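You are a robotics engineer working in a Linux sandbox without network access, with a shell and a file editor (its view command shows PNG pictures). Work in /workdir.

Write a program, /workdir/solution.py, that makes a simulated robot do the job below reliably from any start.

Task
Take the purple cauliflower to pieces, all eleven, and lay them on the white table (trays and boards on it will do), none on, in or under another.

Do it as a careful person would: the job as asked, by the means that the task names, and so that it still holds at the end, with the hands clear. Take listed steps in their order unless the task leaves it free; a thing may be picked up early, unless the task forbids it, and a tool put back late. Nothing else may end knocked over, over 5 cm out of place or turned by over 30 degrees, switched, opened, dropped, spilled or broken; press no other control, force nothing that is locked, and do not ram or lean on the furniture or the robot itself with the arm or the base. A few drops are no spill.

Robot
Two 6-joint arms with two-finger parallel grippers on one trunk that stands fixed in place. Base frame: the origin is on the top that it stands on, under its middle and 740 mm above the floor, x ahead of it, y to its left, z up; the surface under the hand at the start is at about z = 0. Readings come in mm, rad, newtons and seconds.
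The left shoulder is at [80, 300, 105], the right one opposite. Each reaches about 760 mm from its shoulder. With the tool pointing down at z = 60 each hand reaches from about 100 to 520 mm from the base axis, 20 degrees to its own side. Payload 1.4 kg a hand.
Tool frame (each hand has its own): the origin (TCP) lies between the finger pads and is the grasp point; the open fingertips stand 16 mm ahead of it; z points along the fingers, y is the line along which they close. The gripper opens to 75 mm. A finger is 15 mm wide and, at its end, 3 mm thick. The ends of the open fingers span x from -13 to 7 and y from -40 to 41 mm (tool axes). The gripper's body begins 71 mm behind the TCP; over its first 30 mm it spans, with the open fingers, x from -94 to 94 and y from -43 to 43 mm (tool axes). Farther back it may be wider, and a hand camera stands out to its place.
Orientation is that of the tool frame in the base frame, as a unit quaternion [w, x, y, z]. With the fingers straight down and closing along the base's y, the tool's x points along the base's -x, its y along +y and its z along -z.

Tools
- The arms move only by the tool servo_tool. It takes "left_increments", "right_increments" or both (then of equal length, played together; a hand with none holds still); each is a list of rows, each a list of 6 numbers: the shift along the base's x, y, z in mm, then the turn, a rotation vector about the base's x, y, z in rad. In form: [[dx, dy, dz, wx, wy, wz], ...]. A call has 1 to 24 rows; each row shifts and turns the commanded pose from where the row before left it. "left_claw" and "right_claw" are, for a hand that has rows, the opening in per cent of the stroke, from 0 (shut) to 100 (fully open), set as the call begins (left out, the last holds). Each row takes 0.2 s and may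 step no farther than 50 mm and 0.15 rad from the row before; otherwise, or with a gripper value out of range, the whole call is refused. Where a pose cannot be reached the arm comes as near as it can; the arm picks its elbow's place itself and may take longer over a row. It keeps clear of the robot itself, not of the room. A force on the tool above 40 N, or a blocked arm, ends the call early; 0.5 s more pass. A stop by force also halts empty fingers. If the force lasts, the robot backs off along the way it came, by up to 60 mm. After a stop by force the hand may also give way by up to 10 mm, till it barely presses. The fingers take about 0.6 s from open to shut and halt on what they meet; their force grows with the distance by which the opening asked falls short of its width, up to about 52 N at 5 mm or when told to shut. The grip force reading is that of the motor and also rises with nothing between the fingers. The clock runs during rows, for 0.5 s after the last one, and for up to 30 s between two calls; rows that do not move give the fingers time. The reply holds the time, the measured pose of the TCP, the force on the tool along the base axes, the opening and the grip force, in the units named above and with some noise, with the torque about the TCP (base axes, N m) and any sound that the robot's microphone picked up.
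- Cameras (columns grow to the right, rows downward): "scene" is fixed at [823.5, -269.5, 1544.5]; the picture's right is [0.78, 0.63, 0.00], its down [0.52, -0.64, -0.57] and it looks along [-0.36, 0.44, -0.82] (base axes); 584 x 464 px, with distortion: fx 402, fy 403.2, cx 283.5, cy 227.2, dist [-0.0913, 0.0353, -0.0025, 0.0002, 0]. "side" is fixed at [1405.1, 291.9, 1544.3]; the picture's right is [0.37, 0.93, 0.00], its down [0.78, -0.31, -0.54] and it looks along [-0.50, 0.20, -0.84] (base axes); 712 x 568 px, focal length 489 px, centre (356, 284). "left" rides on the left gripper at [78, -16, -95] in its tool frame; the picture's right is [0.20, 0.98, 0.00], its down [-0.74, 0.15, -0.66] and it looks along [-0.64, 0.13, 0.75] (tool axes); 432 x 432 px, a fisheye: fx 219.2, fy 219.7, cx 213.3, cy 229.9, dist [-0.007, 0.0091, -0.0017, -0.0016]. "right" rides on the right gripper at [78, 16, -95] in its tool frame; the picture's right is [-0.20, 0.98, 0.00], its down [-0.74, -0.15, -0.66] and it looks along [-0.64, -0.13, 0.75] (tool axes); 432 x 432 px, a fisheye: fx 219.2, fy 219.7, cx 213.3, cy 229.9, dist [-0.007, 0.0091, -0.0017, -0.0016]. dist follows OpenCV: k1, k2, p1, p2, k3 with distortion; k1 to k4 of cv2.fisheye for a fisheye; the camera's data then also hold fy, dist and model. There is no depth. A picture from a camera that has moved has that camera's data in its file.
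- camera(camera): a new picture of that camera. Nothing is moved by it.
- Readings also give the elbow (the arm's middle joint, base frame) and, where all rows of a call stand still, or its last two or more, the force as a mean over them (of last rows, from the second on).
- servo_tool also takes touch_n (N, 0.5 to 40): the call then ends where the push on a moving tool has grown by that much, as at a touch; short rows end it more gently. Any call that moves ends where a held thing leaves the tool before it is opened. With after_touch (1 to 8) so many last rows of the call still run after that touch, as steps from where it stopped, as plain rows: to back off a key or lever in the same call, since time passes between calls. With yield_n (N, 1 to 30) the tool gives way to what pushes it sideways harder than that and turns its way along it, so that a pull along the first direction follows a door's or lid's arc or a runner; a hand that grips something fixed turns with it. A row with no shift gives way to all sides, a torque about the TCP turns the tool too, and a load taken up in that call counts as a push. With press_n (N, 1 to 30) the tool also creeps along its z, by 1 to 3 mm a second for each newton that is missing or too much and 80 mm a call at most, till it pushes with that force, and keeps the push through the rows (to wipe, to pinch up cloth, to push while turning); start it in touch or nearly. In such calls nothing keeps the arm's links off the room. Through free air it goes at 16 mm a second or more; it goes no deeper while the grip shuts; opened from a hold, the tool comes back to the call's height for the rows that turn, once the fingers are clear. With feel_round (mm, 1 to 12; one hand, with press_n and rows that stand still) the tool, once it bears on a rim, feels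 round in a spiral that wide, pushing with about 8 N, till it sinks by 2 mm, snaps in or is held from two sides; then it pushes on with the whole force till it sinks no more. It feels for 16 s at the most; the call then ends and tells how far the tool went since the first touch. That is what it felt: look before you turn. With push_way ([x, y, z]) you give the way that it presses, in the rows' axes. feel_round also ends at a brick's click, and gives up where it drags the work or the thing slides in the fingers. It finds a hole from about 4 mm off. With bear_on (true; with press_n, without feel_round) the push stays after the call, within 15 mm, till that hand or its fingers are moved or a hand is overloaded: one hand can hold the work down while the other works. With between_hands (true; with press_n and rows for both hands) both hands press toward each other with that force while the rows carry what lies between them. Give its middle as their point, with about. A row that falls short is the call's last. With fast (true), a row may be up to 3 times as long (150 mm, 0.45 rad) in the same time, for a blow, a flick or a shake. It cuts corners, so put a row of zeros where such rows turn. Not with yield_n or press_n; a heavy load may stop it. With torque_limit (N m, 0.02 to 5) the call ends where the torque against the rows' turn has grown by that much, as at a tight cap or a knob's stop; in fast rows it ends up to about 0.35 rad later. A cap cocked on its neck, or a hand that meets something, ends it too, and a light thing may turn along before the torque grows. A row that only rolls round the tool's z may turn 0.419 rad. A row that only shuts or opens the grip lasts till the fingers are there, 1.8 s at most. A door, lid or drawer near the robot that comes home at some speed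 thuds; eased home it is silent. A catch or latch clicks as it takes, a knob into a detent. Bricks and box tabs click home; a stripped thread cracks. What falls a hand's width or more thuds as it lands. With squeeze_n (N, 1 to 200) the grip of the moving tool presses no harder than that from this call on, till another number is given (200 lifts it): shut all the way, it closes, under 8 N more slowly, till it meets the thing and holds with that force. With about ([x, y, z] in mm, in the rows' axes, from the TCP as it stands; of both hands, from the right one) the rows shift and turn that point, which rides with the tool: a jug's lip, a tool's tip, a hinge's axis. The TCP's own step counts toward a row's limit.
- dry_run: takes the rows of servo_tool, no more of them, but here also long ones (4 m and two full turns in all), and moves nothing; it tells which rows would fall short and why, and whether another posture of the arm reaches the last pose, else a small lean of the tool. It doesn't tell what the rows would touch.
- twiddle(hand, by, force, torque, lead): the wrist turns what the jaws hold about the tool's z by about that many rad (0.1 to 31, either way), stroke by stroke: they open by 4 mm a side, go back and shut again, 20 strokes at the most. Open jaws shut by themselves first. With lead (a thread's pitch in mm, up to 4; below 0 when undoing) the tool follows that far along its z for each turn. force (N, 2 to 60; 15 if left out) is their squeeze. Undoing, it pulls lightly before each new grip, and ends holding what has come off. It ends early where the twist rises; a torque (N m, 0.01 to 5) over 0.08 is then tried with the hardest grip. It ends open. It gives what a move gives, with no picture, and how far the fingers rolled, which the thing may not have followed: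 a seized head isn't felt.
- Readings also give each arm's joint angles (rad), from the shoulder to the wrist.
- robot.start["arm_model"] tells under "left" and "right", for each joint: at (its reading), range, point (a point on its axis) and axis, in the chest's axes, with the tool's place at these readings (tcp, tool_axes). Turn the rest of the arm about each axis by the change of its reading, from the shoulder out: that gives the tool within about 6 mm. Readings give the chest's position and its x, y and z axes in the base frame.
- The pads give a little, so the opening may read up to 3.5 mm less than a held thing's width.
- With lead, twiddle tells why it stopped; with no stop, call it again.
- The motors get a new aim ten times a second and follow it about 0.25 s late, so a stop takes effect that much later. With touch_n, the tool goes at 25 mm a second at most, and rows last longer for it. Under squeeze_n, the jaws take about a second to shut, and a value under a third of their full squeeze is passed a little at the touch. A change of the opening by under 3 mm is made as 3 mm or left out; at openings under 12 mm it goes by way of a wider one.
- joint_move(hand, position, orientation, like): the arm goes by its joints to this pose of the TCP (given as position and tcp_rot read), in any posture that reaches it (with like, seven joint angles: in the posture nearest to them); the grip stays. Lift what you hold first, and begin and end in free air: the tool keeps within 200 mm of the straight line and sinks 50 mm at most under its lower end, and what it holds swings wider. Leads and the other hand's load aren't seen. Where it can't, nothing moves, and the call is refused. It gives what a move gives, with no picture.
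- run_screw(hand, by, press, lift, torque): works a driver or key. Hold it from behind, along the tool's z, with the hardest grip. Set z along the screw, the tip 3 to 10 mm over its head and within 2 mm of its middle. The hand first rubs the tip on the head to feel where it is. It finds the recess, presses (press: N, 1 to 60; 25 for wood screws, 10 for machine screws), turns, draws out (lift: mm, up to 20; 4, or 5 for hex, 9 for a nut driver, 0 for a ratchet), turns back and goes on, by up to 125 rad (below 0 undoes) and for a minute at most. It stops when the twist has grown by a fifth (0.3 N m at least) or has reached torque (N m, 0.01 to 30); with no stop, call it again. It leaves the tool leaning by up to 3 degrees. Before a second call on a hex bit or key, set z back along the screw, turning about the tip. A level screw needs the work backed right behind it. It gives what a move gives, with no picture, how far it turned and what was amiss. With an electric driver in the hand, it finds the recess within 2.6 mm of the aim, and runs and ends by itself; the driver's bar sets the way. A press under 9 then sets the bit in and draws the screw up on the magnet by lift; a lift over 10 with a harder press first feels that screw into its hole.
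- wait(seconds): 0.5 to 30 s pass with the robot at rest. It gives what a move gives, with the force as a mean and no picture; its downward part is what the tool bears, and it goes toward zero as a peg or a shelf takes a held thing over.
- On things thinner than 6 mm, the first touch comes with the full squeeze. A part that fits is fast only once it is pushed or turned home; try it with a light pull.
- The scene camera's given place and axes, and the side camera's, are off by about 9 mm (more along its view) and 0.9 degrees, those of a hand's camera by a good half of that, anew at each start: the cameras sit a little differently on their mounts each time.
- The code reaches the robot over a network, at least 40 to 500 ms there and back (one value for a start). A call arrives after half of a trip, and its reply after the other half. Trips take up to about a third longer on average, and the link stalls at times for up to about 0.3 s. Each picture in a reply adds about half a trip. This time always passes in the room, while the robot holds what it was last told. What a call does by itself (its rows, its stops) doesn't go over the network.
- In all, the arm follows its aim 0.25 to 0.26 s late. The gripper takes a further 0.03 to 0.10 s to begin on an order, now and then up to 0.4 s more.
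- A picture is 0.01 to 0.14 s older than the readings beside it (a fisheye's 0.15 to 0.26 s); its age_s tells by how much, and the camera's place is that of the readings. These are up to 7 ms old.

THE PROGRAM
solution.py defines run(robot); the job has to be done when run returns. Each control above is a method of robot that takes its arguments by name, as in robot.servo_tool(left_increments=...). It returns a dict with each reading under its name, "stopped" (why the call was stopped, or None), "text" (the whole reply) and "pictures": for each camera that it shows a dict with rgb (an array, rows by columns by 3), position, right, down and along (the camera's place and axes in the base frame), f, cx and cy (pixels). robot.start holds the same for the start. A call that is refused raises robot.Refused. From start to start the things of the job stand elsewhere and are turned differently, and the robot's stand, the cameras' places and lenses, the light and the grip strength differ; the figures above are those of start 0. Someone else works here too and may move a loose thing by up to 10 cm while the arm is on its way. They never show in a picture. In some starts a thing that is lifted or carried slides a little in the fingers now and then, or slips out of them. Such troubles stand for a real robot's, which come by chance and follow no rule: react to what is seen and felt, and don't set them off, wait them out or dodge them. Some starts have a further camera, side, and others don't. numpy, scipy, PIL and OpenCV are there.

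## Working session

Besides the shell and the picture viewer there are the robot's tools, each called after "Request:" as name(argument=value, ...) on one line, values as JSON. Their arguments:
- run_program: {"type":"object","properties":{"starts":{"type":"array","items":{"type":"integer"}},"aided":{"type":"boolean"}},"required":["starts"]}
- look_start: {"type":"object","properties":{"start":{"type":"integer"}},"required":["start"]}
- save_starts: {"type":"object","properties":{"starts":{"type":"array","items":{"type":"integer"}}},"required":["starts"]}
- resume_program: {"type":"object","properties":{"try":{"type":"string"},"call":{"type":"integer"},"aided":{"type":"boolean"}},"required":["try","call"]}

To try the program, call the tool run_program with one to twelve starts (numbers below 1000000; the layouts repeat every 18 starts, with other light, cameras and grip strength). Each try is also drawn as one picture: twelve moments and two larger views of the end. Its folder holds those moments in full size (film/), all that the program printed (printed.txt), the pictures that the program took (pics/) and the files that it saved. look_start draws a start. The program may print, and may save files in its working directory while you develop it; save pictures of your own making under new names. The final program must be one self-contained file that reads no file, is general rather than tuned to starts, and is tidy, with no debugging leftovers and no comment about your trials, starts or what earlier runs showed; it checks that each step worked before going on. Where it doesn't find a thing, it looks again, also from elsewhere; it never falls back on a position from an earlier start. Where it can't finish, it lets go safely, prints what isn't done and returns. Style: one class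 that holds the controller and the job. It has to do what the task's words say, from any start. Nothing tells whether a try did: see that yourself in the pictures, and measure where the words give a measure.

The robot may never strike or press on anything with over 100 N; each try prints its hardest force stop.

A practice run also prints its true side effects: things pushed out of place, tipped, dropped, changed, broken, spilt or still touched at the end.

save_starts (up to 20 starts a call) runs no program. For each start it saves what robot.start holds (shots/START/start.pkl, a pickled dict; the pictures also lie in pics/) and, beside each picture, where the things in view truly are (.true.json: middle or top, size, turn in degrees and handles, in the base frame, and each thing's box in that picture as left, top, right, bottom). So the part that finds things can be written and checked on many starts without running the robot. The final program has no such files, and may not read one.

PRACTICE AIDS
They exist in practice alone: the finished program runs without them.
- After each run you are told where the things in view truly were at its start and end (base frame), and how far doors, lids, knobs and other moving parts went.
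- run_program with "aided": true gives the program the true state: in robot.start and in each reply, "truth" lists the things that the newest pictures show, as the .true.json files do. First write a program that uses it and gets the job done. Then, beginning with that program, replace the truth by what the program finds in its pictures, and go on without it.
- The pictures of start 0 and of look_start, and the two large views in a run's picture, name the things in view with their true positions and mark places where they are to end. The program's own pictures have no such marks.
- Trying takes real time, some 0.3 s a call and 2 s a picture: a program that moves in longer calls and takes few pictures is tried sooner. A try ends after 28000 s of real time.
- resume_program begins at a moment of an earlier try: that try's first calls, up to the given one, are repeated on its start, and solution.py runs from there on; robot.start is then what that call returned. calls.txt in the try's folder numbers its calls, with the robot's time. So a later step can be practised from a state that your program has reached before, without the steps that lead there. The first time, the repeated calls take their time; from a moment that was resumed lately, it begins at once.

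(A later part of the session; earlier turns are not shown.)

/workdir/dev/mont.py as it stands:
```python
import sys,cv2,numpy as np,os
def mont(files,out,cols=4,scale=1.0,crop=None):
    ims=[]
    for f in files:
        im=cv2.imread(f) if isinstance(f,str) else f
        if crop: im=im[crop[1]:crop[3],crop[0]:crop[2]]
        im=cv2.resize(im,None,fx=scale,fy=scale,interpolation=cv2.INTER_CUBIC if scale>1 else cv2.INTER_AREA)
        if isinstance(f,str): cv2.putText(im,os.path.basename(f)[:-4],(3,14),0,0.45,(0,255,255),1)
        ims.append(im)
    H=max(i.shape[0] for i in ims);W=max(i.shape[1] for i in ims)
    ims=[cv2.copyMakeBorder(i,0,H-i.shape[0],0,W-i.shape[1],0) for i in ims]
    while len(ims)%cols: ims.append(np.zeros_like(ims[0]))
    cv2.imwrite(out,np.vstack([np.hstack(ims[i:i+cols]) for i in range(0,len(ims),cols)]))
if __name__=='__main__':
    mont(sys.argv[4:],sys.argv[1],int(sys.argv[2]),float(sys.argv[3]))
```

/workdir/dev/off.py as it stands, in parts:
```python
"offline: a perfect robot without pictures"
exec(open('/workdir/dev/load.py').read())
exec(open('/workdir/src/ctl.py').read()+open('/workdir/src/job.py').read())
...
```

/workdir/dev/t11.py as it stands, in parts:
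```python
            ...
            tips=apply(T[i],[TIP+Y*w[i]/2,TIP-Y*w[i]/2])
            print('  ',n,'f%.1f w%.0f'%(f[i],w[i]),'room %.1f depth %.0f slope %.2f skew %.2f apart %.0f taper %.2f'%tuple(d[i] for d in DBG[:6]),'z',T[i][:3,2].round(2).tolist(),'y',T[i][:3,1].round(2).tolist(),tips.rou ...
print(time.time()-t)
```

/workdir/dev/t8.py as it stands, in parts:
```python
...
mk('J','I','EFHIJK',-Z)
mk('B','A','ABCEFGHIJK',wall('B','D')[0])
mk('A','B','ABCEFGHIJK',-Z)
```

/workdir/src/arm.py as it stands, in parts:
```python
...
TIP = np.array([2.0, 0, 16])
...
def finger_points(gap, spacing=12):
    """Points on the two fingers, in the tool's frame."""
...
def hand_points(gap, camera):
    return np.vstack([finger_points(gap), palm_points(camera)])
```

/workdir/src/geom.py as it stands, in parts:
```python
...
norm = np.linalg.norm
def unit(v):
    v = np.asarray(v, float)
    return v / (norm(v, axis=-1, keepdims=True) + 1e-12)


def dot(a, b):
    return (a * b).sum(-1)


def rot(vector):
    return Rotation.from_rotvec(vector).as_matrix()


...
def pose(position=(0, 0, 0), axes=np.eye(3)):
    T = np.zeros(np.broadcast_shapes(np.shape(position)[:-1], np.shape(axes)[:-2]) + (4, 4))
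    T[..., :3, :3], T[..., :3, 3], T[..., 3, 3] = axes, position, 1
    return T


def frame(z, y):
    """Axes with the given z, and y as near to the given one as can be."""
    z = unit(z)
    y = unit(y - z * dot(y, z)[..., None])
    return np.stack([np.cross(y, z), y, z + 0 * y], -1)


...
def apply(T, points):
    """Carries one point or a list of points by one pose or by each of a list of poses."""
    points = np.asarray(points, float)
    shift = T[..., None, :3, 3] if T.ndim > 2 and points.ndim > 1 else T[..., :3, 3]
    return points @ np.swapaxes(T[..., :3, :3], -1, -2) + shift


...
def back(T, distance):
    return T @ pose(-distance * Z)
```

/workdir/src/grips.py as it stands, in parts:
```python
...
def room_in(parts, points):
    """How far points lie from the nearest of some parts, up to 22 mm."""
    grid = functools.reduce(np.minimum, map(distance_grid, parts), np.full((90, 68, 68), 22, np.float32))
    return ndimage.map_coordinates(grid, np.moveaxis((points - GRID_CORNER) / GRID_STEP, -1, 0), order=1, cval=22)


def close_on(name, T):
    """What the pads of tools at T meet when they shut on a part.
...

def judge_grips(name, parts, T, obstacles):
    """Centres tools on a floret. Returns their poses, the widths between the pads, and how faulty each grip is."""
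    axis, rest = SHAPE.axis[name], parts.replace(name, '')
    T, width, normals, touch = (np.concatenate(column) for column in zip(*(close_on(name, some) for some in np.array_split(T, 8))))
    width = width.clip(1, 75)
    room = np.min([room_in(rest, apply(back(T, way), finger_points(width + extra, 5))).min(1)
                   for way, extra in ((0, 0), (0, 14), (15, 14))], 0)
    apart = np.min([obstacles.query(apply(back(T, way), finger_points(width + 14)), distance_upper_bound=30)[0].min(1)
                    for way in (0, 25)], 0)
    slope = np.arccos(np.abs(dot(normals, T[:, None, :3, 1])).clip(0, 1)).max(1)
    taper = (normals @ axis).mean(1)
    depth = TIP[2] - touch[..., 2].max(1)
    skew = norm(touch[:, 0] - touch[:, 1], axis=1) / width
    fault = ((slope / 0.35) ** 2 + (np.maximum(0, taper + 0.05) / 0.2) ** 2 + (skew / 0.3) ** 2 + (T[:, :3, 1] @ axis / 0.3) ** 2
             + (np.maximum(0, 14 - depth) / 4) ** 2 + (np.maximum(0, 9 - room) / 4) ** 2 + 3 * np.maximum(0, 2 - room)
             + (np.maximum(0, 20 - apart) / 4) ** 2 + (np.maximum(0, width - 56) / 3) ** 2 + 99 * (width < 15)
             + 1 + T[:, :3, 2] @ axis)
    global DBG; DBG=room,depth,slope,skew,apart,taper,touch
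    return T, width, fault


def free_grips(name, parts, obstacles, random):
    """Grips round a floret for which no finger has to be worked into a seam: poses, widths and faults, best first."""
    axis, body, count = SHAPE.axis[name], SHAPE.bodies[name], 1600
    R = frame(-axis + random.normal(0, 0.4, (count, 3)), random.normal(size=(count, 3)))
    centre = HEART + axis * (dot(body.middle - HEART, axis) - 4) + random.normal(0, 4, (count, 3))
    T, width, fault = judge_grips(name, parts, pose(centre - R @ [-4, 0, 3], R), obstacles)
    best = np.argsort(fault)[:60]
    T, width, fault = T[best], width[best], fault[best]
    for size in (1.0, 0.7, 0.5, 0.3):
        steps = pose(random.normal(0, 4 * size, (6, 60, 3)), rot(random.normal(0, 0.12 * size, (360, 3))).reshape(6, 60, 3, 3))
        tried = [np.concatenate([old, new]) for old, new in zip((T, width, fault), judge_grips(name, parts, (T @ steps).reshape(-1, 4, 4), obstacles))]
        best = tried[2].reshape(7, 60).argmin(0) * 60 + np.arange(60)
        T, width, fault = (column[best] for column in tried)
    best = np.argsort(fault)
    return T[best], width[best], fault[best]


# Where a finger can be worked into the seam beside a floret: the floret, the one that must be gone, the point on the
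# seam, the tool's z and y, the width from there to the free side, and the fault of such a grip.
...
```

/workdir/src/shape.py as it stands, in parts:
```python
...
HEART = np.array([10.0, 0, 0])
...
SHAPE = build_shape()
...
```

```bash
cd /workdir; python3 - <<'E'
import re
s=open('src/grips.py').read()
old=s[s.index("def judge_grips"):s.index("# Where a finger can be worked")]
new='''def judge_grips(name, parts, T, obstacles):
    """Centres tools on a floret. Returns their poses, the widths between the pads, and how faulty each grip is."""
    rest = parts.replace(name, '')
    T, width, normals, touch = (np.concatenate(column) for column in zip(*(close_on(name, some) for some in np.array_split(T, 8))))
    width = width.clip(1, 75)
    room = np.min([room_in(rest, apply(pose(lift * Z) @ back(T, way), finger_points(width + extra, 5))).min(1)
                   for way, lift, extra in ((0, 0, 0), (0, 0, 14), (15, 0, 14), (0, 12, 0))], 0)
    apart = np.min([obstacles.query(apply(pose(lift * Z) @ back(T, way), finger_points(width + 14)), distance_upper_bound=30)[0].min(1)
                    for way, lift in ((0, 0), (25, 0), (0, 25))], 0)
    squeeze = T[:, None, :3, 1] * [[1], [-1]]
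    slope, slip = (np.arccos(dot(normals, unit(squeeze - share * Z)).clip(-1, 1)).max(1) for share in (0, 0.5))
    depth = TIP[2] - touch[..., 2].max(1)
    skew = norm(touch[:, 0] - touch[:, 1], axis=1) / width
    fault = ((slope / 0.35) ** 2 + (np.maximum(0, slip - 0.2) / 0.2) ** 2 + (skew / 0.35) ** 2
             + (np.maximum(0, 14 - depth) / 4) ** 2 + (np.maximum(0, 9 - room) / 4) ** 2 + 3 * np.maximum(0, 2 - room)
             + (np.maximum(0, 20 - apart) / 4) ** 2 + (np.maximum(0, width - 56) / 3) ** 2 + 99 * (width < 15)
             + 1 + T[:, :3, 2] @ SHAPE.axis[name])
    global DBG; DBG=room,depth,slope,slip,skew,apart,touch
    return T, width, fault


def free_grips(name, parts, obstacles, random):
    """Grips round a floret for which no finger has to be worked into a seam: poses, widths and faults, best first."""
    axis, body, count = SHAPE.axis[name], SHAPE.bodies[name], 1600
    R = frame(-axis + random.normal(0, 0.4, (count, 3)), random.normal(size=(count, 3)))
    centre = HEART + axis * (dot(body.middle - HEART, axis) - 4) + random.normal(0, 4, (count, 3))
    T, width, fault = judge_grips(name, parts, pose(centre - R @ [-4, 0, 3], R), obstacles)
    best = np.argsort(fault)[:60]
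    T, width, fault = T[best], width[best], fault[best]
    for size in (1.0, 0.7, 0.5, 0.3):
        steps = pose(random.normal(0, 4 * size, (6, 60, 3)), rot(random.normal(0, 0.12 * size, (360, 3))).reshape(6, 60, 3, 3))
        tried = [np.concatenate([old, new]) for old, new in zip((T, width, fault), judge_grips(name, parts, (T @ steps).reshape(-1, 4, 4), obstacles))]
        best = tried[2].reshape(7, 60).argmin(0) * 60 + np.arange(60)
        T, width, fault = (column[best] for column in tried)
    best = np.argsort(fault)
    return T[best], width[best], fault[best]


'''
open('src/grips.py','w').write(s.replace(old,new))
E
cat > dev/t1.py <<'E'
exec(open('dev/load.py').read())
rnd=np.random.default_rng(0)
R=frame([-0.2,-1,-0.27],Z);hold=pose(np.array([19,-16,15])-R@TIP,R)
print(apply(hold,[TIP+19*Y,TIP-19*Y]))
ob=cKDTree(apply(hold,hand_points(38,np.array([78,16,-95.]))))
for order in ('GBEIACFHJ','GBEIJHFCA'):
  parts='ABCEFGHIJK'
  for n in order:
    if order[4]=='A' or n not in 'GBEI':
      t=time.time();T,w,f=free_grips(n,parts,ob,rnd);judge_grips(n,parts,T,ob)
      for i in(0,8): print(n,'f%.1f w%.0f'%(f[i],w[i]),apply(T[i],[TIP+w[i]/2*Y,TIP-w[i]/2*Y]).round().tolist(),'z',T[i,:3,2].round(2).tolist(),'room %.0f depth %.0f slope %.2f slip %.2f skew %.2f apart %.0f'%tuple(d[i] for d in DBG[:6]),'%.1fs'%(time.time()-t))
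    parts=parts.replace(n,'')
E
python3 dev/t1.py
```

```text
[[ 18.  -20.8  33.4]
 [ 20.  -11.2  -3.4]]
G f10.9 w55 [[-8.0, 5.0, 63.0], [-24.0, -46.0, 53.0]] z [-0.31, 0.28, -0.91] room 2 depth 10 slope 0.06 slip 0.45 skew 0.18 apart 12 0.9s
G f20.2 w52 [[-10.0, -51.0, 54.0], [16.0, -8.0, 68.0]] z [0.46, -0.01, -0.89] room 1 depth 2 slope 0.27 slip 0.35 skew 0.30 apart 18 0.9s
B f9.6 w43 [[75.0, -33.0, 32.0], [61.0, 7.0, 38.0]] z [-0.37, 0.02, -0.93] room 3 depth 9 slope 0.35 slip 0.57 skew 0.24 apart 16 0.4s
B f16.1 w41 [[68.0, -39.0, 41.0], [58.0, 0.0, 39.0]] z [-0.52, -0.16, -0.84] room 3 depth 3 slope 0.34 slip 0.56 skew 0.15 apart 15 0.4s
E f11.4 w46 [[46.0, -28.0, 53.0], [3.0, -41.0, 61.0]] z [-0.33, 0.66, -0.67] room 3 depth 9 slope 0.31 slip 0.72 skew 0.07 apart inf 0.3s
E f13.1 w42 [[54.0, -55.0, 47.0], [26.0, -26.0, 60.0]] z [0.39, 0.66, -0.64] room 2 depth 8 slope 0.34 slip 0.73 skew 0.07 apart 22 0.3s
I f11.0 w22 [[-13.0, 0.0, 61.0], [-34.0, 4.0, 53.0]] z [0.37, 0.72, -0.58] room 4 depth 10 slope 0.37 slip 0.73 skew 0.19 apart 19 0.3s
I f14.6 w28 [[-10.0, -27.0, 41.0], [-35.0, -19.0, 32.0]] z [0.28, -0.19, -0.94] room 6 depth 3 slope 0.24 slip 0.57 skew 0.40 apart 15 0.3s
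A f0.1 w37 [[64.0, 0.0, -2.0], [58.0, -1.0, 34.0]] z [-0.97, 0.18, -0.14] room 9 depth 14 slope 0.12 slip 0.22 skew 0.02 apart 25 0.3s
A f0.4 w36 [[62.0, 2.0, -0.0], [61.0, 1.0, 36.0]] z [-0.97, 0.22, -0.01] room 9 depth 12 slope 0.14 slip 0.15 skew 0.01 apart 29 0.3s
C f0.1 w44 [[65.0, -36.0, -3.0], [55.0, -28.0, 38.0]] z [-0.56, 0.77, -0.29] room 9 depth 14 slope 0.05 slip 0.23 skew 0.04 apart 29 0.3s
C f0.2 w44 [[56.0, -44.0, -5.0], [46.0, -31.0, 36.0]] z [-0.75, 0.55, -0.36] room 11 depth 14 slope 0.10 slip 0.23 skew 0.07 apart 22 0.3s
F f0.4 w40 [[37.0, -48.0, 35.0], [31.0, -54.0, -4.0]] z [0.07, 0.98, -0.17] room 9 depth 19 slope 0.19 slip 0.13 skew 0.01 apart 27 0.3s
F f0.7 w43 [[22.0, -61.0, -7.0], [34.0, -48.0, 33.0]] z [-0.55, 0.83, -0.11] room 8 depth 15 slope 0.21 slip 0.26 skew 0.14 apart 27 0.3s
H f0.5 w57 [[6.0, -39.0, 47.0], [-0.0, -63.0, -5.0]] z [0.26, 0.86, -0.43] room 12 depth 15 slope 0.13 slip 0.27 skew 0.03 apart 24 0.3s
H f0.9 w58 [[5.0, -34.0, 46.0], [1.0, -55.0, -8.0]] z [0.39, 0.85, -0.36] room 7 depth 21 slope 0.20 slip 0.20 skew 0.04 apart 21 0.3s
J f0.4 w46 [[-28.0, -21.0, 34.0], [-26.0, -39.0, -8.0]] z [0.43, 0.84, -0.35] room 8 depth 18 slope 0.20 slip 0.20 skew 0.08 apart inf 0.3s
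J f0.8 w45 [[-40.0, -33.0, 42.0], [-38.0, -39.0, -2.0]] z [-0.49, 0.86, -0.14] room 8 depth 18 slope 0.13 slip 0.18 skew 0.06 apart 29 0.3s
J f1.8 w42 [[-23.0, -41.0, -4.0], [-22.0, -26.0, 35.0]] z [0.53, 0.79, -0.3] room 7 depth 12 slope 0.41 slip 0.23 skew 0.03 apart 29 0.3s
J f2.9 w44 [[-22.0, -45.0, -4.0], [-21.0, -28.0, 37.0]] z [0.55, 0.77, -0.31] room 5 depth 11 slope 0.39 slip 0.20 skew 0.03 apart 30 0.3s
H f0.3 w56 [[-12.0, -52.0, -4.0], [6.0, -36.0, 46.0]] z [0.23, 0.91, -0.36] room 13 depth 17 slope 0.19 slip 0.21 skew 0.03 apart 22 0.3s
H f1.1 w57 [[2.0, -38.0, 53.0], [-17.0, -43.0, -1.0]] z [0.44, 0.86, -0.25] room 9 depth 14 slope 0.32 slip 0.20 skew 0.09 apart 29 0.3s
F f0.2 w43 [[12.0, -60.0, -3.0], [17.0, -52.0, 39.0]] z [-0.3, 0.94, -0.15] room 17 depth 16 slope 0.08 slip 0.16 skew 0.11 apart 28 0.3s
F f0.4 w43 [[22.0, -56.0, -3.0], [27.0, -51.0, 40.0]] z [0.09, 0.99, -0.13] room 11 depth 15 slope 0.15 slip 0.07 skew 0.13 apart 29 0.3s
C f0.2 w44 [[38.0, -39.0, 37.0], [48.0, -48.0, -5.0]] z [-0.57, 0.77, -0.29] room 13 depth 15 slope 0.06 slip 0.26 skew 0.05 apart 22 0.3s
C f0.2 w43 [[48.0, -32.0, 40.0], [48.0, -38.0, -3.0]] z [-0.33, 0.93, -0.13] room 10 depth 16 slope 0.12 slip 0.15 skew 0.06 apart 25 0.3s
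A f0.1 w37 [[57.0, -5.0, 34.0], [61.0, -5.0, -2.0]] z [-0.91, 0.4, -0.09] room 12 depth 14 slope 0.10 slip 0.18 skew 0.03 apart 26 0.3s
A f0.2 w37 [[52.0, -16.0, 33.0], [57.0, -13.0, -4.0]] z [-0.86, 0.5, -0.07] room 9 depth 16 slope 0.14 slip 0.19 skew 0.04 apart 24 0.3s
```

```bash
cd /workdir; wc -l src/*.py dev/x.py; cat src/head.py src/geom.py src/shape.py; head -c 1500 src/tables.py
```

```text
  117 src/arm.py
  247 src/ctl.py
   66 src/face.py
   90 src/find.py
   74 src/geom.py
  100 src/grips.py
   12 src/head.py
  141 src/job.py
   94 src/shape.py
   56 src/stage.py
   99 src/tables.py
  183 src/vision.py
  256 dev/x.py
 1535 total
"""Takes the purple cauliflower to pieces and lays them apart on the table."""
import functools
from types import SimpleNamespace

import cv2
import numpy as np
from scipy import ndimage
from scipy.optimize import least_squares
from scipy.spatial import ConvexHull, cKDTree
from scipy.spatial.distance import cdist
from scipy.spatial.transform import Rotation



# ---------------------------------------------------------------- geometry

X, Y, Z = np.eye(3)
inv = np.linalg.inv
norm = np.linalg.norm


def unit(v):
    v = np.asarray(v, float)
    return v / (norm(v, axis=-1, keepdims=True) + 1e-12)


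def dot(a, b):
    return (a * b).sum(-1)


def rot(vector):
    return Rotation.from_rotvec(vector).as_matrix()


def rotvec(matrix):
    return Rotation.from_matrix(matrix[..., :3, :3]).as_rotvec()


def pose(position=(0, 0, 0), axes=np.eye(3)):
    T = np.zeros(np.broadcast_shapes(np.shape(position)[:-1], np.shape(axes)[:-2]) + (4, 4))
    T[..., :3, :3], T[..., :3, 3], T[..., 3, 3] = axes, position, 1
    return T


def frame(z, y):
    """Axes with the given z, and y as near to the given one as can be."""
    z = unit(z)
    y = unit(y - z * dot(y, z)[..., None])
    return np.stack([np.cross(y, z), y, z + 0 * y], -1)


def square(axes):
    u, _, v = np.linalg.svd(np.asarray(axes, float))
    return u @ v


def apply(T, points):
    """Carries one point or a list of points by one pose or by each of a list of poses."""
    points = np.asarray(points, float)
    shift = T[..., None, :3, 3] if T.ndim > 2 and points.ndim > 1 else T[..., :3, 3]
    return points @ np.swapaxes(T[..., :3, :3], -1, -2) + shift


def about(point, turn):
    """The motion that turns round a point by a rotation vector."""
    R = rot(turn)
    return pose(point - R @ point, R)


def shifted(T, A, B):
    """A pose shifted and turned on the spot by as much as it takes from A to B."""
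    return pose(T[:3, 3] + B[:3, 3] - A[:3, 3], square(B[:3, :3] @ A[:3, :3].T @ T[:3, :3]))


def between(A, B, share):
    turn = rotvec(B[:3, :3] @ A[:3, :3].T)
    return pose(A[:3, 3] + share * (B[:3, 3] - A[:3, 3]), rot(share * turn) @ A[:3, :3])


def apart(A, B):
    """Distance and angle between two poses."""
    return norm(A[:3, 3] - B[:3, 3]), norm(rotvec(B[:3, :3] @ A[:3, :3].T))


def back(T, distance):
    return T @ pose(-distance * Z)


# ---------------------------------------------------------------- the cauliflower's shape
# Its frame: x from the stem to the tip along the edge where the two cut faces meet, z up the upright cut face, and the
# florets on the side of -y. Each floret is a cone from the heart, cut off at its root.

HEART = np.array([10.0, 0, 0])
ROOT = 35.5
CORNERS = dict(
    tip=(0, 45), AB=(31, 90), BD=(61.3, 90), DG=(95.2, 90), GI=(112.2, 90), Is=(142, 90),
    AC=(30.7, 0), CF=(63.4, 0), FH=(95.2, 0), HJ=(114.5, 0), Js=(142, 0), IJ=(141, 46.6),
    ABC=(37.5, 45), BCE=(55.5, 44.1), BDE=(65.2, 60.6), CEF=(64.9, 28.8), DEG=(85.9, 59.1), EFH=(84.5, 32.5),
    EGH=(95.1, 46.5), GHIJ=(111.6, 45.8))
OUTLINES = dict(
    A='tip AB ABC AC', B='AB BD BDE BCE ABC', C='AC CF CEF BCE ABC', D='BD DG DEG BDE', E='BCE BDE DEG EGH EFH CEF',
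    F='CF FH EFH CEF', G='DG GI GHIJ EGH DEG', H='FH HJ GHIJ EGH EFH', I='GI Is IJ GHIJ', J='HJ Js IJ GHIJ')
FLORETS = ''.join(OUTLINES)
CORE = 'K'
# What each part shows on the upright cut face, as corners x, z.
FACE = dict(
    K=[-47, 0, -45, 22, -33, 25, -22.5, 20, -15, 16, -9, 14, -14, 20, -19, 23, -14, 29, -4, 34, 6, 36, 20, 36.5, 28, 34,
       41, 21, 45, 0],
    I=[-33, 25, -33, 45, -30, 63, -27, 67, -19, 67, -16, 60, -15, 52, -10, 44, -6, 38, -4, 34, -14, 29, -19, 23, -22.5, 20],
    G=[-4, 34, -4, 39, -8, 49, -16, 60, -19, 67, -14, 78, -4, 83, 1.5, 79, 1, 68, 1, 56, 4, 43, 6, 36],
    D=[6, 36, 5, 43, 7, 58, 1, 68, 1.5, 79, 9, 83, 16, 88, 30, 82, 41, 80, 45, 72, 44.5, 62, 34, 55, 28, 38, 28, 34, 20, 36.5],
    B=[28, 34, 28, 38, 41, 51, 44.5, 62, 48, 68, 55, 70, 62, 66, 73, 49, 72, 40, 65, 34.5, 54, 34, 46, 29, 41, 21],
    A=[41, 21, 58, 25, 65, 34.5, 72, 37, 81, 32, 83, 14, 82, 7, 72, 2, 66, 4, 61, 0.5, 45, 0])
BOARD = np.array([120.0, 100.0, 12.0])  # half its length, half its width, and its thickness


def direction(polar, round_x):
    a, b = np.radians(polar), np.radians(round_x)
    return np.stack([np.cos(a), -np.sin(a) * np.cos(b), np.sin(a) * np.sin(b)], -1)


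def corner(name):
    return direction(*CORNERS[name])


def convex(points):
    """A convex body by its outermost points in evenly spread directions."""
    i = np.arange(150) + 0.5
    ways = direction(np.degrees(np.arccos(1 - i / 75)), i * 137.508)
    points = points[np.unique((points @ ways.T).argmax(0))]
    return SimpleNamespace(points=points, planes=ConvexHull(points).equations, middle=points.mean(0))


def build_shape():
    radius = np.array([[int(row[i:i + 2]) for i in range(0, len(row), 2)] for row in RADIUS.split()], float)
    shade = np.array([[-1 if c == '.' else int(c) for c in row] for row in SHADE.split()])
    rows, columns = np.indices((shade.shape[0] + 1, shade.shape[1] + 1))
    radius = ndimage.map_coordinates(radius, [rows / 2, columns / 2], order=3, mode='nearest')
    ways = direction(columns * 1.5, 90 - rows * 1.5)
    nodes = HEART + ways * radius[..., None]
    smooth = ways * ndimage.gaussian_filter(radius, 1.2)[..., None]
    normals = unit(np.cross(np.gradient(smooth, axis=1), np.gradient(smooth, axis=0)))
    normals *= np.sign((normals * ways).sum(-1, keepdims=True))
    index = rows * rows.shape[1] + columns
    quads = np.stack([index[:-1, :-1], index[:-1, 1:], index[1:, 1:], index[1:, :-1]], -1).reshape(-1, 4)
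    nodes = nodes.reshape(-1, 3)
    cells, normals = nodes[quads].mean(1), unit(normals.reshape(-1, 3)[quads].mean(1))
    depth, axis, roots = [], {}, {}
    for name, outline in OUTLINES.items():
        ring = np.array([corner(c) for c in outline.split()])
        walls = unit(np.cross(ring, np.roll(ring, 1, 0)))
        depth.append((unit(cells - HEART) @ walls.T * np.sign(walls @ ring.mean(0))).min(1))
        axis[name] = unit(np.average(unit(cells - HEART), 0, (depth[-1] > 0) * norm(cells[:, 1:], axis=1)))
        roots[name] = HEART + ring * (ROOT / (ring @ axis[name]))[:, None]
    owner = np.array(list(FLORETS))[np.argmax(depth, 0)]
    bodies = {name: convex(np.vstack([cells[(owner == name) & (np.max(depth, 0) > 0)], roots[name]]))
              for name in FLORETS}
    stem = np.vstack([-46 * X + 23 * direction(np.full(5, 90), np.linspace(0, 90, 5)), -46 * X])
    bodies[CORE] = convex(np.vstack([stem, *roots.values()]))
    purple = shade.ravel() >= 0
    return SimpleNamespace(nodes=nodes, quads=quads[purple], cells=cells[purple], normals=normals[purple],
                           shade=0.1 * shade.ravel()[purple], owner=owner[purple], axis=axis, bodies=bodies)


SHAPE = build_shape()


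def distance_to(body, points):
    """How far points lie outside a convex body; below 0 inside."""
    return (points @ body.planes[:, :3].T + body.planes[:, 3]).max(-1)


def hidden_by(body, points, eye):
    """Which points have the body between them and the eye."""
    at_point = points @ body.planes[:, :3].T + body.planes[:, 3] + 1.0
    at_eye = body.planes[:, :3] @ eye + body.planes[:, 3] + 1.0
    share = at_point / (at_point - at_eye + 1e-9)
    enter = np.where(at_point > at_eye, share, 0).max(1)
    leave = np.where(at_point > at_eye, 1, share).min(1)
    return enter < leave
# The cauliflower's dome by direction from its heart. Columns run from the tip (0 degrees) to the stem (144 degrees),
# rows from the upright cut face to the one that it lies on.
# Its radius in mm, two digits for every 3 degrees:
RADIUS = """
76717071737374767570687275788082818082807879818281818283828585858282817976737975676561595755535151
76717071747474777672707377798283828283817980838584838486868584838384838280747476716865605755535151
76717171747475777774727479808283838484827981858686868686868584838585848482757577767269656057535351
76717171757575777775737680818283848484827982858686868686858483838585848482767577777571696560585651
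76717173757576777775747781818283848483827981848585868686868482818484848381767677777472706861585651
76717174767676787875747781818283848382817979838485868686868582828484848381767677767372706860545251
76717275767676787875747780818283838383828078818486878786868482848585858281787677757372706860535251
76717276767677787876747679808183838384848278798487878786858283858586858381807677757271696761575651
76717376777677787876757578808183838384858379798286878684838184858585858381807777757471696661605651
76717376777676787877757578808183838385858379787983848382818184848484848280797576767573706562605651
76717376777676787978767577808183838384848279787981828081818386858484848281787575767673696561565551
76717475777676798079777576798184848483828079798083848384848485858585848281787676767573696561595651
76717475777676798079787675778184848381807980828486878786868483838484
```

```bash
cd /workdir; cat src/arm.py src/grips.py src/stage.py
```

```text
# ---------------------------------------------------------------- the arms

HANDS = ('left', 'right')
JOINTS = [0, 1, 3, 4, 5, 6]
STIFFNESS = np.array([80e3, 80e3, 80e3, 10e3, 10e3, 10e3])  # N mm for each rad that a joint is off its aim
TIP = np.array([2.0, 0, 16])
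FLIP = pose(axes=rot(np.pi * Z))
POLE = np.array([10.0, 0])


def elbow_room(points):
    """How far points lie inside the space over the table that is free of walls, and from the robot's pole."""
    return np.min([700 - points[..., 0], 425 - np.abs(points[..., 1]), points[..., 0] + 190,
                   norm(points[..., :2] - POLE, axis=-1) - 55], 0).min(-1)


def make_arm(model, chest):
    axes = unit(np.array(model['axis'])[JOINTS]) @ chest[:3, :3].T
    points = apply(chest, np.array(model['point'])[JOINTS])
    tool = chest @ pose(model['tcp'], square(np.array(model['tool_axes']).T))
    wrist = points[5] + axes[5] * dot(points[4] - points[5], axes[5])
    arm = SimpleNamespace(
        home=np.array(model['at'])[JOINTS], limits=np.array(model['range'])[JOINTS].T, axes=axes, points=points, tool=tool,
        cross=np.array([np.cross(np.eye(3), axis) for axis in axes]), wrist=apply(inv(tool), wrist),
        lengths=norm(np.diff(np.vstack([points[1:4], wrist]), axis=0), axis=1))
    arm.zero = bearings(arm, tool)
    arm.signs = np.sign(np.diag(bearings(arm, forward(arm, arm.home + 0.1 * np.eye(6))[0]) - arm.zero))
    return arm


def forward(arm, angles):
    """The tool's pose, and a point and the direction of each joint's axis, for one posture or many."""
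    change = (angles - arm.home)[..., None, None]
    turns = np.eye(3) + np.sin(change) * arm.cross + (1 - np.cos(change)) * (arm.cross @ arm.cross)
    R, shift, points, axes = np.eye(3), 0, np.empty(angles.shape + (3,)), np.empty(angles.shape + (3,))
    for i in range(6):
        points[..., i, :], axes[..., i, :] = R @ arm.points[i] + shift, R @ arm.axes[i]
        R = R @ turns[..., i, :, :]
        shift = points[..., i, :] - R @ arm.points[i]
    return pose(shift, R) @ arm.tool, points, axes


def bearings(arm, T):
    """The six angles that a pose of the tool asks of an ideal arm; the elbow is overstretched if it is too far."""
    wrist, z = apply(T, arm.wrist) - arm.points[0], T[..., :3, 2]
    ahead = unit(wrist * [1, 1, 0])
    aside = np.cross(Z, ahead)
    hand = unit(z - aside * dot(z, aside)[..., None])
    upper, fore, short = arm.lengths
    shoulder = arm.points[1] - arm.points[0]
    out = dot(wrist - short * hand, ahead) - norm(shoulder[:2])
    up = wrist[..., 2] - short * hand[..., 2] - shoulder[2]
    bend = np.arccos(np.clip((out ** 2 + up ** 2 - upper ** 2 - fore ** 2) / (2 * upper * fore), -1, 1))
    lift = np.arctan2(up, out) + np.arctan2(fore * np.sin(bend), upper + fore * np.cos(bend))
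    pitch = np.arctan2(dot(hand, ahead), -hand[..., 2]) - lift + bend
    hinge = np.cross(aside, hand)
    roll = np.arctan2(dot(T[..., :3, 1], hinge), dot(T[..., :3, 0], hinge))
    return np.stack([np.arctan2(ahead[..., 1], ahead[..., 0]), lift, np.where(bend > 0.45, bend, -9), pitch,
                     np.arcsin(dot(z, aside).clip(-1, 1)), roll], -1)


def posture(arm, T):
    """Rough joint angles for one pose or many, and how far inside their limits they lie."""
    angles = arm.home + arm.signs * (bearings(arm, T) - arm.zero)
    return angles, np.minimum(angles - arm.limits[0] - [0, 0, 0, 0, 0.2, 0], arm.limits[1] - [0, 0, 0, 0, 0.2, 0] - angles).min(-1)


def jacobian(T, points, axes):
    return np.vstack([np.cross(axes, T[:3, 3] - points).T, axes.T])


def inverse(arm, goal, angles, margin=0.03):
    """Joint angles for a pose of the tool, sought from the given ones; None if there are none."""
    scale = np.repeat([1.0, 200.0], 3)
    for _ in range(40):
        T, points, axes = forward(arm, angles)
        miss = np.r_[goal[:3, 3] - T[:3, 3], rotvec(goal[:3, :3] @ T[:3, :3].T)] * scale
        if norm(miss) < 0.1:
            return angles
        J = jacobian(T, points, axes) * scale[:, None]
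        step = np.linalg.solve(J.T @ J + 25 * np.eye(6), J.T @ miss)
        angles = np.clip(angles + step * min(1, 0.4 / np.abs(step).max()), arm.limits[0] + margin, arm.limits[1] - margin)
    return None


def strain(arm, angles, point, force):
    """How far the joints' aims must lie ahead for the hand to exert a force at a point (both in the base frame)."""
    _, points, axes = forward(arm, angles)
    return dot(np.cross(axes, point[..., None, :] - points), force[..., None, :]) / STIFFNESS


def finger_points(gap, spacing=12):
    """Points on the two fingers, in the tool's frame."""
    outline = []
    for z in np.r_[np.arange(16, -26, -spacing), -38, -58]:
        edges = np.interp(-z, [-16, -6, 4, 25, 38, 54], [-3, -12, -21, -40, -60, -95]), np.interp(-z, [-16, 18], [7, 11])
        outline += [(x, z) for x in np.linspace(*edges, int((edges[1] - edges[0]) / (spacing * (1.6 - z / 30))) + 2)]
    x, z = np.array(outline).T
    thick = np.interp(-z, [-16, 8, 42, 70], [3, 5, 28, 15])
    points = np.vstack([np.c_[x, side * (1e-3 + share * thick), z] for side in (-1, 1) for share in (0, 1)])
    return points + np.sign(points * Y) * np.asarray(gap)[..., None, None] / 2


def palm_points(camera):
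    """Points on the rest of a gripper, with its camera."""
    ring = np.radians(np.arange(0, 360, 45))
    points = [[(x, y, z) for x in (-90, -55, -22, 10) for y in (-50, 0, 50) for z in (-82, -65)]]
    points += [np.c_[36 * np.cos(ring) - 44.5, 36 * np.sin(ring), np.full(8, z)] for z in (-100, -135, -170, -205)]
    points.append([camera * share + (1 - share) * np.array([10, 0, -110]) for share in (0, 0.35, 0.7)])
    points.append([camera + [2 + x, y, z - 5] for x in (-14, 14) for y in (-14, 14) for z in (-14, 14)])
    return np.vstack(points)


def hand_points(gap, camera):
    return np.vstack([finger_points(gap), palm_points(camera)])


# ---------------------------------------------------------------- grips, in the head's frame

GRID_CORNER, GRID_STEP = np.array([-70.0, -110, -24]), 2.0
PAD = np.array([(x, 0, z) for z, edge in ((15, -3), (11, -7), (7, -11), (3, -14), (-2, -19), (-8, -24), (-16, -31))
                for x in np.linspace(7, edge, 4)])


@functools.lru_cache(None)
def distance_grid(name):
    cells = GRID_CORNER + GRID_STEP * np.moveaxis(np.indices((90, 68, 68)), 0, -1)
    return np.array([distance_to(SHAPE.bodies[name], layer) for layer in cells], np.float32)


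def room_in(parts, points):
    """How far points lie from the nearest of some parts, up to 22 mm."""
    grid = functools.reduce(np.minimum, map(distance_grid, parts), np.full((90, 68, 68), 22, np.float32))
    return ndimage.map_coordinates(grid, np.moveaxis((points - GRID_CORNER) / GRID_STEP, -1, 0), order=1, cval=22)


def close_on(name, T):
    """What the pads of tools at T meet when they shut on a part.

    Returns the poses centred on it, its widths, its surface's normals under the two pads, and where the pads touch it."""
    planes = SHAPE.bodies[name].planes
    height, slope = apply(T, PAD) @ planes[:, :3].T + planes[:, 3], (T[:, :3, 1] @ planes[:, :3].T)[:, None]
    crossing = -height / np.where(np.abs(slope) < 1e-6, 1e-6, slope)
    far, near = np.where(slope > -1e-6, crossing, 999), np.where(slope > -1e-6, 999, -crossing)
    hit, sides, normals, touches = far.min(2) + near.min(2) > 0, [], [], []
    for reach in (far, near):
        out = np.where(hit, reach.min(2), -999)
        share = np.exp(out - out.max(1, keepdims=True))
        share /= share.sum(1, keepdims=True)
        sides.append(out.max(1))
        normals.append(unit((planes[reach.argmin(2), :3] * share[..., None]).sum(1)))
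        touches.append(share @ PAD)
    return T @ pose(np.outer(sides[0] - sides[1], Y) / 2), sides[0] + sides[1], np.stack(normals, 1), np.stack(touches, 1)


def judge_grips(name, parts, T, obstacles):
    """Centres tools on a floret. Returns their poses, the widths between the pads, and how faulty each grip is."""
    rest = parts.replace(name, '')
    T, width, normals, touch = (np.concatenate(column) for column in zip(*(close_on(name, some) for some in np.array_split(T, 8))))
    width = width.clip(1, 75)
    room = np.min([room_in(rest, apply(pose(lift * Z) @ back(T, way), finger_points(width + extra, 5))).min(1)
                   for way, lift, extra in ((0, 0, 0), (0, 0, 14), (15, 0, 14), (0, 12, 0))], 0)
    apart = np.min([obstacles.query(apply(pose(lift * Z) @ back(T, way), finger_points(width + 14)), distance_upper_bound=30)[0].min(1)
                    for way, lift in ((0, 0), (25, 0), (0, 25))], 0)
    squeeze = T[:, None, :3, 1] * [[1], [-1]]
    slope, slip = (np.arccos(dot(normals, unit(squeeze - share * Z)).clip(-1, 1)).max(1) for share in (0, 0.5))
    depth = TIP[2] - touch[..., 2].max(1)
    skew = norm(touch[:, 0] - touch[:, 1], axis=1) / width
    fault = ((slope / 0.35) ** 2 + (np.maximum(0, slip - 0.2) / 0.2) ** 2 + (skew / 0.35) ** 2
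             + (np.maximum(0, 14 - depth) / 4) ** 2 + (np.maximum(0, 9 - room) / 4) ** 2 + 3 * np.maximum(0, 2 - room)
             + (np.maximum(0, 20 - apart) / 4) ** 2 + (np.maximum(0, width - 56) / 3) ** 2 + 99 * (width < 15)
             + 1 + T[:, :3, 2] @ SHAPE.axis[name])
    global DBG; DBG=room,depth,slope,slip,skew,apart,touch
    return T, width, fault


def free_grips(name, parts, obstacles, random):
    """Grips round a floret for which no finger has to be worked into a seam: poses, widths and faults, best first."""
    axis, body, count = SHAPE.axis[name], SHAPE.bodies[name], 1600
    R = frame(-axis + random.normal(0, 0.4, (count, 3)), random.normal(size=(count, 3)))
    centre = HEART + axis * (dot(body.middle - HEART, axis) - 4) + random.normal(0, 4, (count, 3))
    T, width, fault = judge_grips(name, parts, pose(centre - R @ [-4, 0, 3], R), obstacles)
    best = np.argsort(fault)[:60]
    T, width, fault = T[best], width[best], fault[best]
    for size in (1.0, 0.7, 0.5, 0.3):
        steps = pose(random.normal(0, 4 * size, (6, 60, 3)), rot(random.normal(0, 0.12 * size, (360, 3))).reshape(6, 60, 3, 3))
        tried = [np.concatenate([old, new]) for old, new in zip((T, width, fault), judge_grips(name, parts, (T @ steps).reshape(-1, 4, 4), obstacles))]
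        best = tried[2].reshape(7, 60).argmin(0) * 60 + np.arange(60)
        T, width, fault = (column[best] for column in tried)
    best = np.argsort(fault)
    return T[best], width[best], fault[best]


# Where a finger can be worked into the seam beside a floret: the floret, the one that must be gone, the point on the
# seam, the tool's z and y, the width from there to the free side, and the fault of such a grip.
SEAMS = [('D', '', [26, -43, 70], [-0.15, 0.2, -0.96], [0.12, -1, 0], 41, 2.0),
         ('G', 'D', [-22, -15, 69], [0.24, 0.25, -0.94], [-0.96, 0, -0.25], 31, 2.0),
         ('B', 'D', [75, -13, 36], [-0.72, 0.23, -0.66], [0.68, 0.05, -0.73], 42, 2.0),
         ('B', '', [61, -44, 42], [-0.62, 0.38, -0.68], [0, -0.87, -0.49], 50, 2.5),
         ('I', '', [-32, -39, 38], [0.6, 0.37, -0.71], [0, -0.89, -0.45], 48, 2.5),
         ('J', '', [-32, -38, 40], [0.6, 0.71, -0.37], [0, 0.45, 0.89], 48, 2.5)]


def grips_on(name, parts, obstacles, random):
    """Ways to take a floret: the tool's pose, the opening to come with, the fault, and the side of the finger, if any,
    that has to be worked into a seam."""
    grips = [SimpleNamespace(pose=T, gap=min(width + 16, 75), fault=fault, seam=0)
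             for T, width, fault in zip(*free_grips(name, parts, obstacles, random))]
    for floret, gone, point, z, y, width, fault in SEAMS:
        if floret == name and not set(gone) & set(parts):
            axes = frame(z, y)
            middle = point - axes[:, 1] * ((width + 8) / 2 + 1.5)
            grips += [SimpleNamespace(pose=pose(middle - R @ TIP, R), gap=width + 8, fault=fault, seam=side)
                      for side, R in ((1, axes), (-1, axes @ FLIP[:3, :3]))]
    return grips


# ---------------------------------------------------------------- where the two hands work together

PULL = 38.0  # N, the hardest pull on a floret
LAG = 0.46  # rad; an arm counts as blocked when a joint is much farther than this from its aim
KNUCKLES = np.array([(0, 0, 16), (-90, -50, -70), (-90, 50, -70), (10, -55, -70), (10, 55, -70), (100, 0, -105),
                     (-80, 0, -205), (-10, 0, -205), (-45, -36, -205), (-45, 36, -205)], float)


def hold_grips():
    """The two ways to take the core from the upright cut face, between its underside and the seat of floret D."""
    axes = frame([[-0.26, -1, 0], [0.26, -1, 0]], np.array([Z, -Z]))
    return pose([[19.5, -17, 17.5], [16.5, -17, 17.5]] - axes @ TIP, axes)


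def strain_cost(arm, T, point, force):
    """How awkward it is for an arm to reach tool poses and to pull there; also the middle line of the arm."""
    angles, margin = posture(arm, T)
    bent = angles + strain(arm, angles, point, force)
    (_, joints, _), (sprung, sprung_joints, _) = forward(arm, angles), forward(arm, bent)
    away, away_margin = posture(arm, back(T, 60))
    margin = np.min([margin, away_margin, np.minimum(bent - arm.limits[0], arm.limits[1] - bent).min(1)], 0)
    points = np.concatenate([apply(T, KNUCKLES), apply(sprung, KNUCKLES), apply(sprung, [[0, 0, 70]])], 1)
    links = np.concatenate([joints[:, 2:], sprung_joints[:, 2:], forward(arm, away)[1][:, 2:]], 1)
    room = np.min([points[..., 2].min(1) - 80, links[..., 2].min(1) - 110, elbow_room(points) - 30, elbow_room(links) - 60], 0)
    jump = norm(sprung[:, :3, 3] - T[:, :3, 3], axis=1)
    cost = (np.maximum(0, 0.2 - margin) / 0.06) ** 2 + (np.maximum(0, -room) / 8) ** 2 + jump / 60
    cost += (np.maximum(0, np.abs(bent - angles).max(1) - LAG + 0.03) / 0.04) ** 2
    return cost, angles, np.concatenate([joints[:, 2:], (joints[:, 2:3] + joints[:, 3:4]) / 2], 1)


def stage(arms, grips, faults, axis, random, near=None):
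    """A pose of the head in which one arm can hold it and the other can pull along an axis.

    Each arm has a choice of grips. Returns the pose, the number of each arm's grip, and the cost."""
    count = 4000
    T = pose(random.uniform([250, -120, 130], [500, 120, 280], (count, 3)), Rotation.random(count, random).as_matrix())
    picks = np.stack([random.integers(len(choice), size=count) for choice in grips], 1)
    for spread in np.geomspace(0.5, 0.04, 7):
        force, heart = PULL * T[:, :3, :3] @ axis, apply(T, HEART)
        fits = [strain_cost(arm, T @ choice[pick], heart, sign * force)
                for arm, choice, pick, sign in zip(arms, grips, picks.T, (-1, 1))]
        room = norm(fits[0][2][:, :, None] - fits[1][2][:, None], axis=3).min((1, 2))
        cost = fits[0][0] + fits[1][0] + faults[picks[:, 1]] + (np.maximum(0, 130 - room) / 10) ** 2 + heart[:, 2] / 150
        cost += (heart[:, 1] / 150) ** 2
        if near is not None:
            cost += 0.15 * norm(fits[near[0]][1] - near[1], axis=1)
        best = np.argsort(cost)[:int(300 * spread)]
        result = T[best[0]], picks[best[0]], cost[best[0]]
        parents = np.resize(best, 1500)
        T, picks, size = T[parents], picks[parents], spread * (np.arange(1500) >= len(best))[:, None]
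        T = pose(T[:, :3, 3] + 100 * size * random.normal(size=(1500, 3)), rot(size * random.normal(size=(1500, 3))) @ T[:, :3, :3])
        fresh = random.random(1500) < 0.5 * size[:, 0]
        picks[fresh, 1] = random.integers(len(grips[1]), size=fresh.sum())
    return result
```

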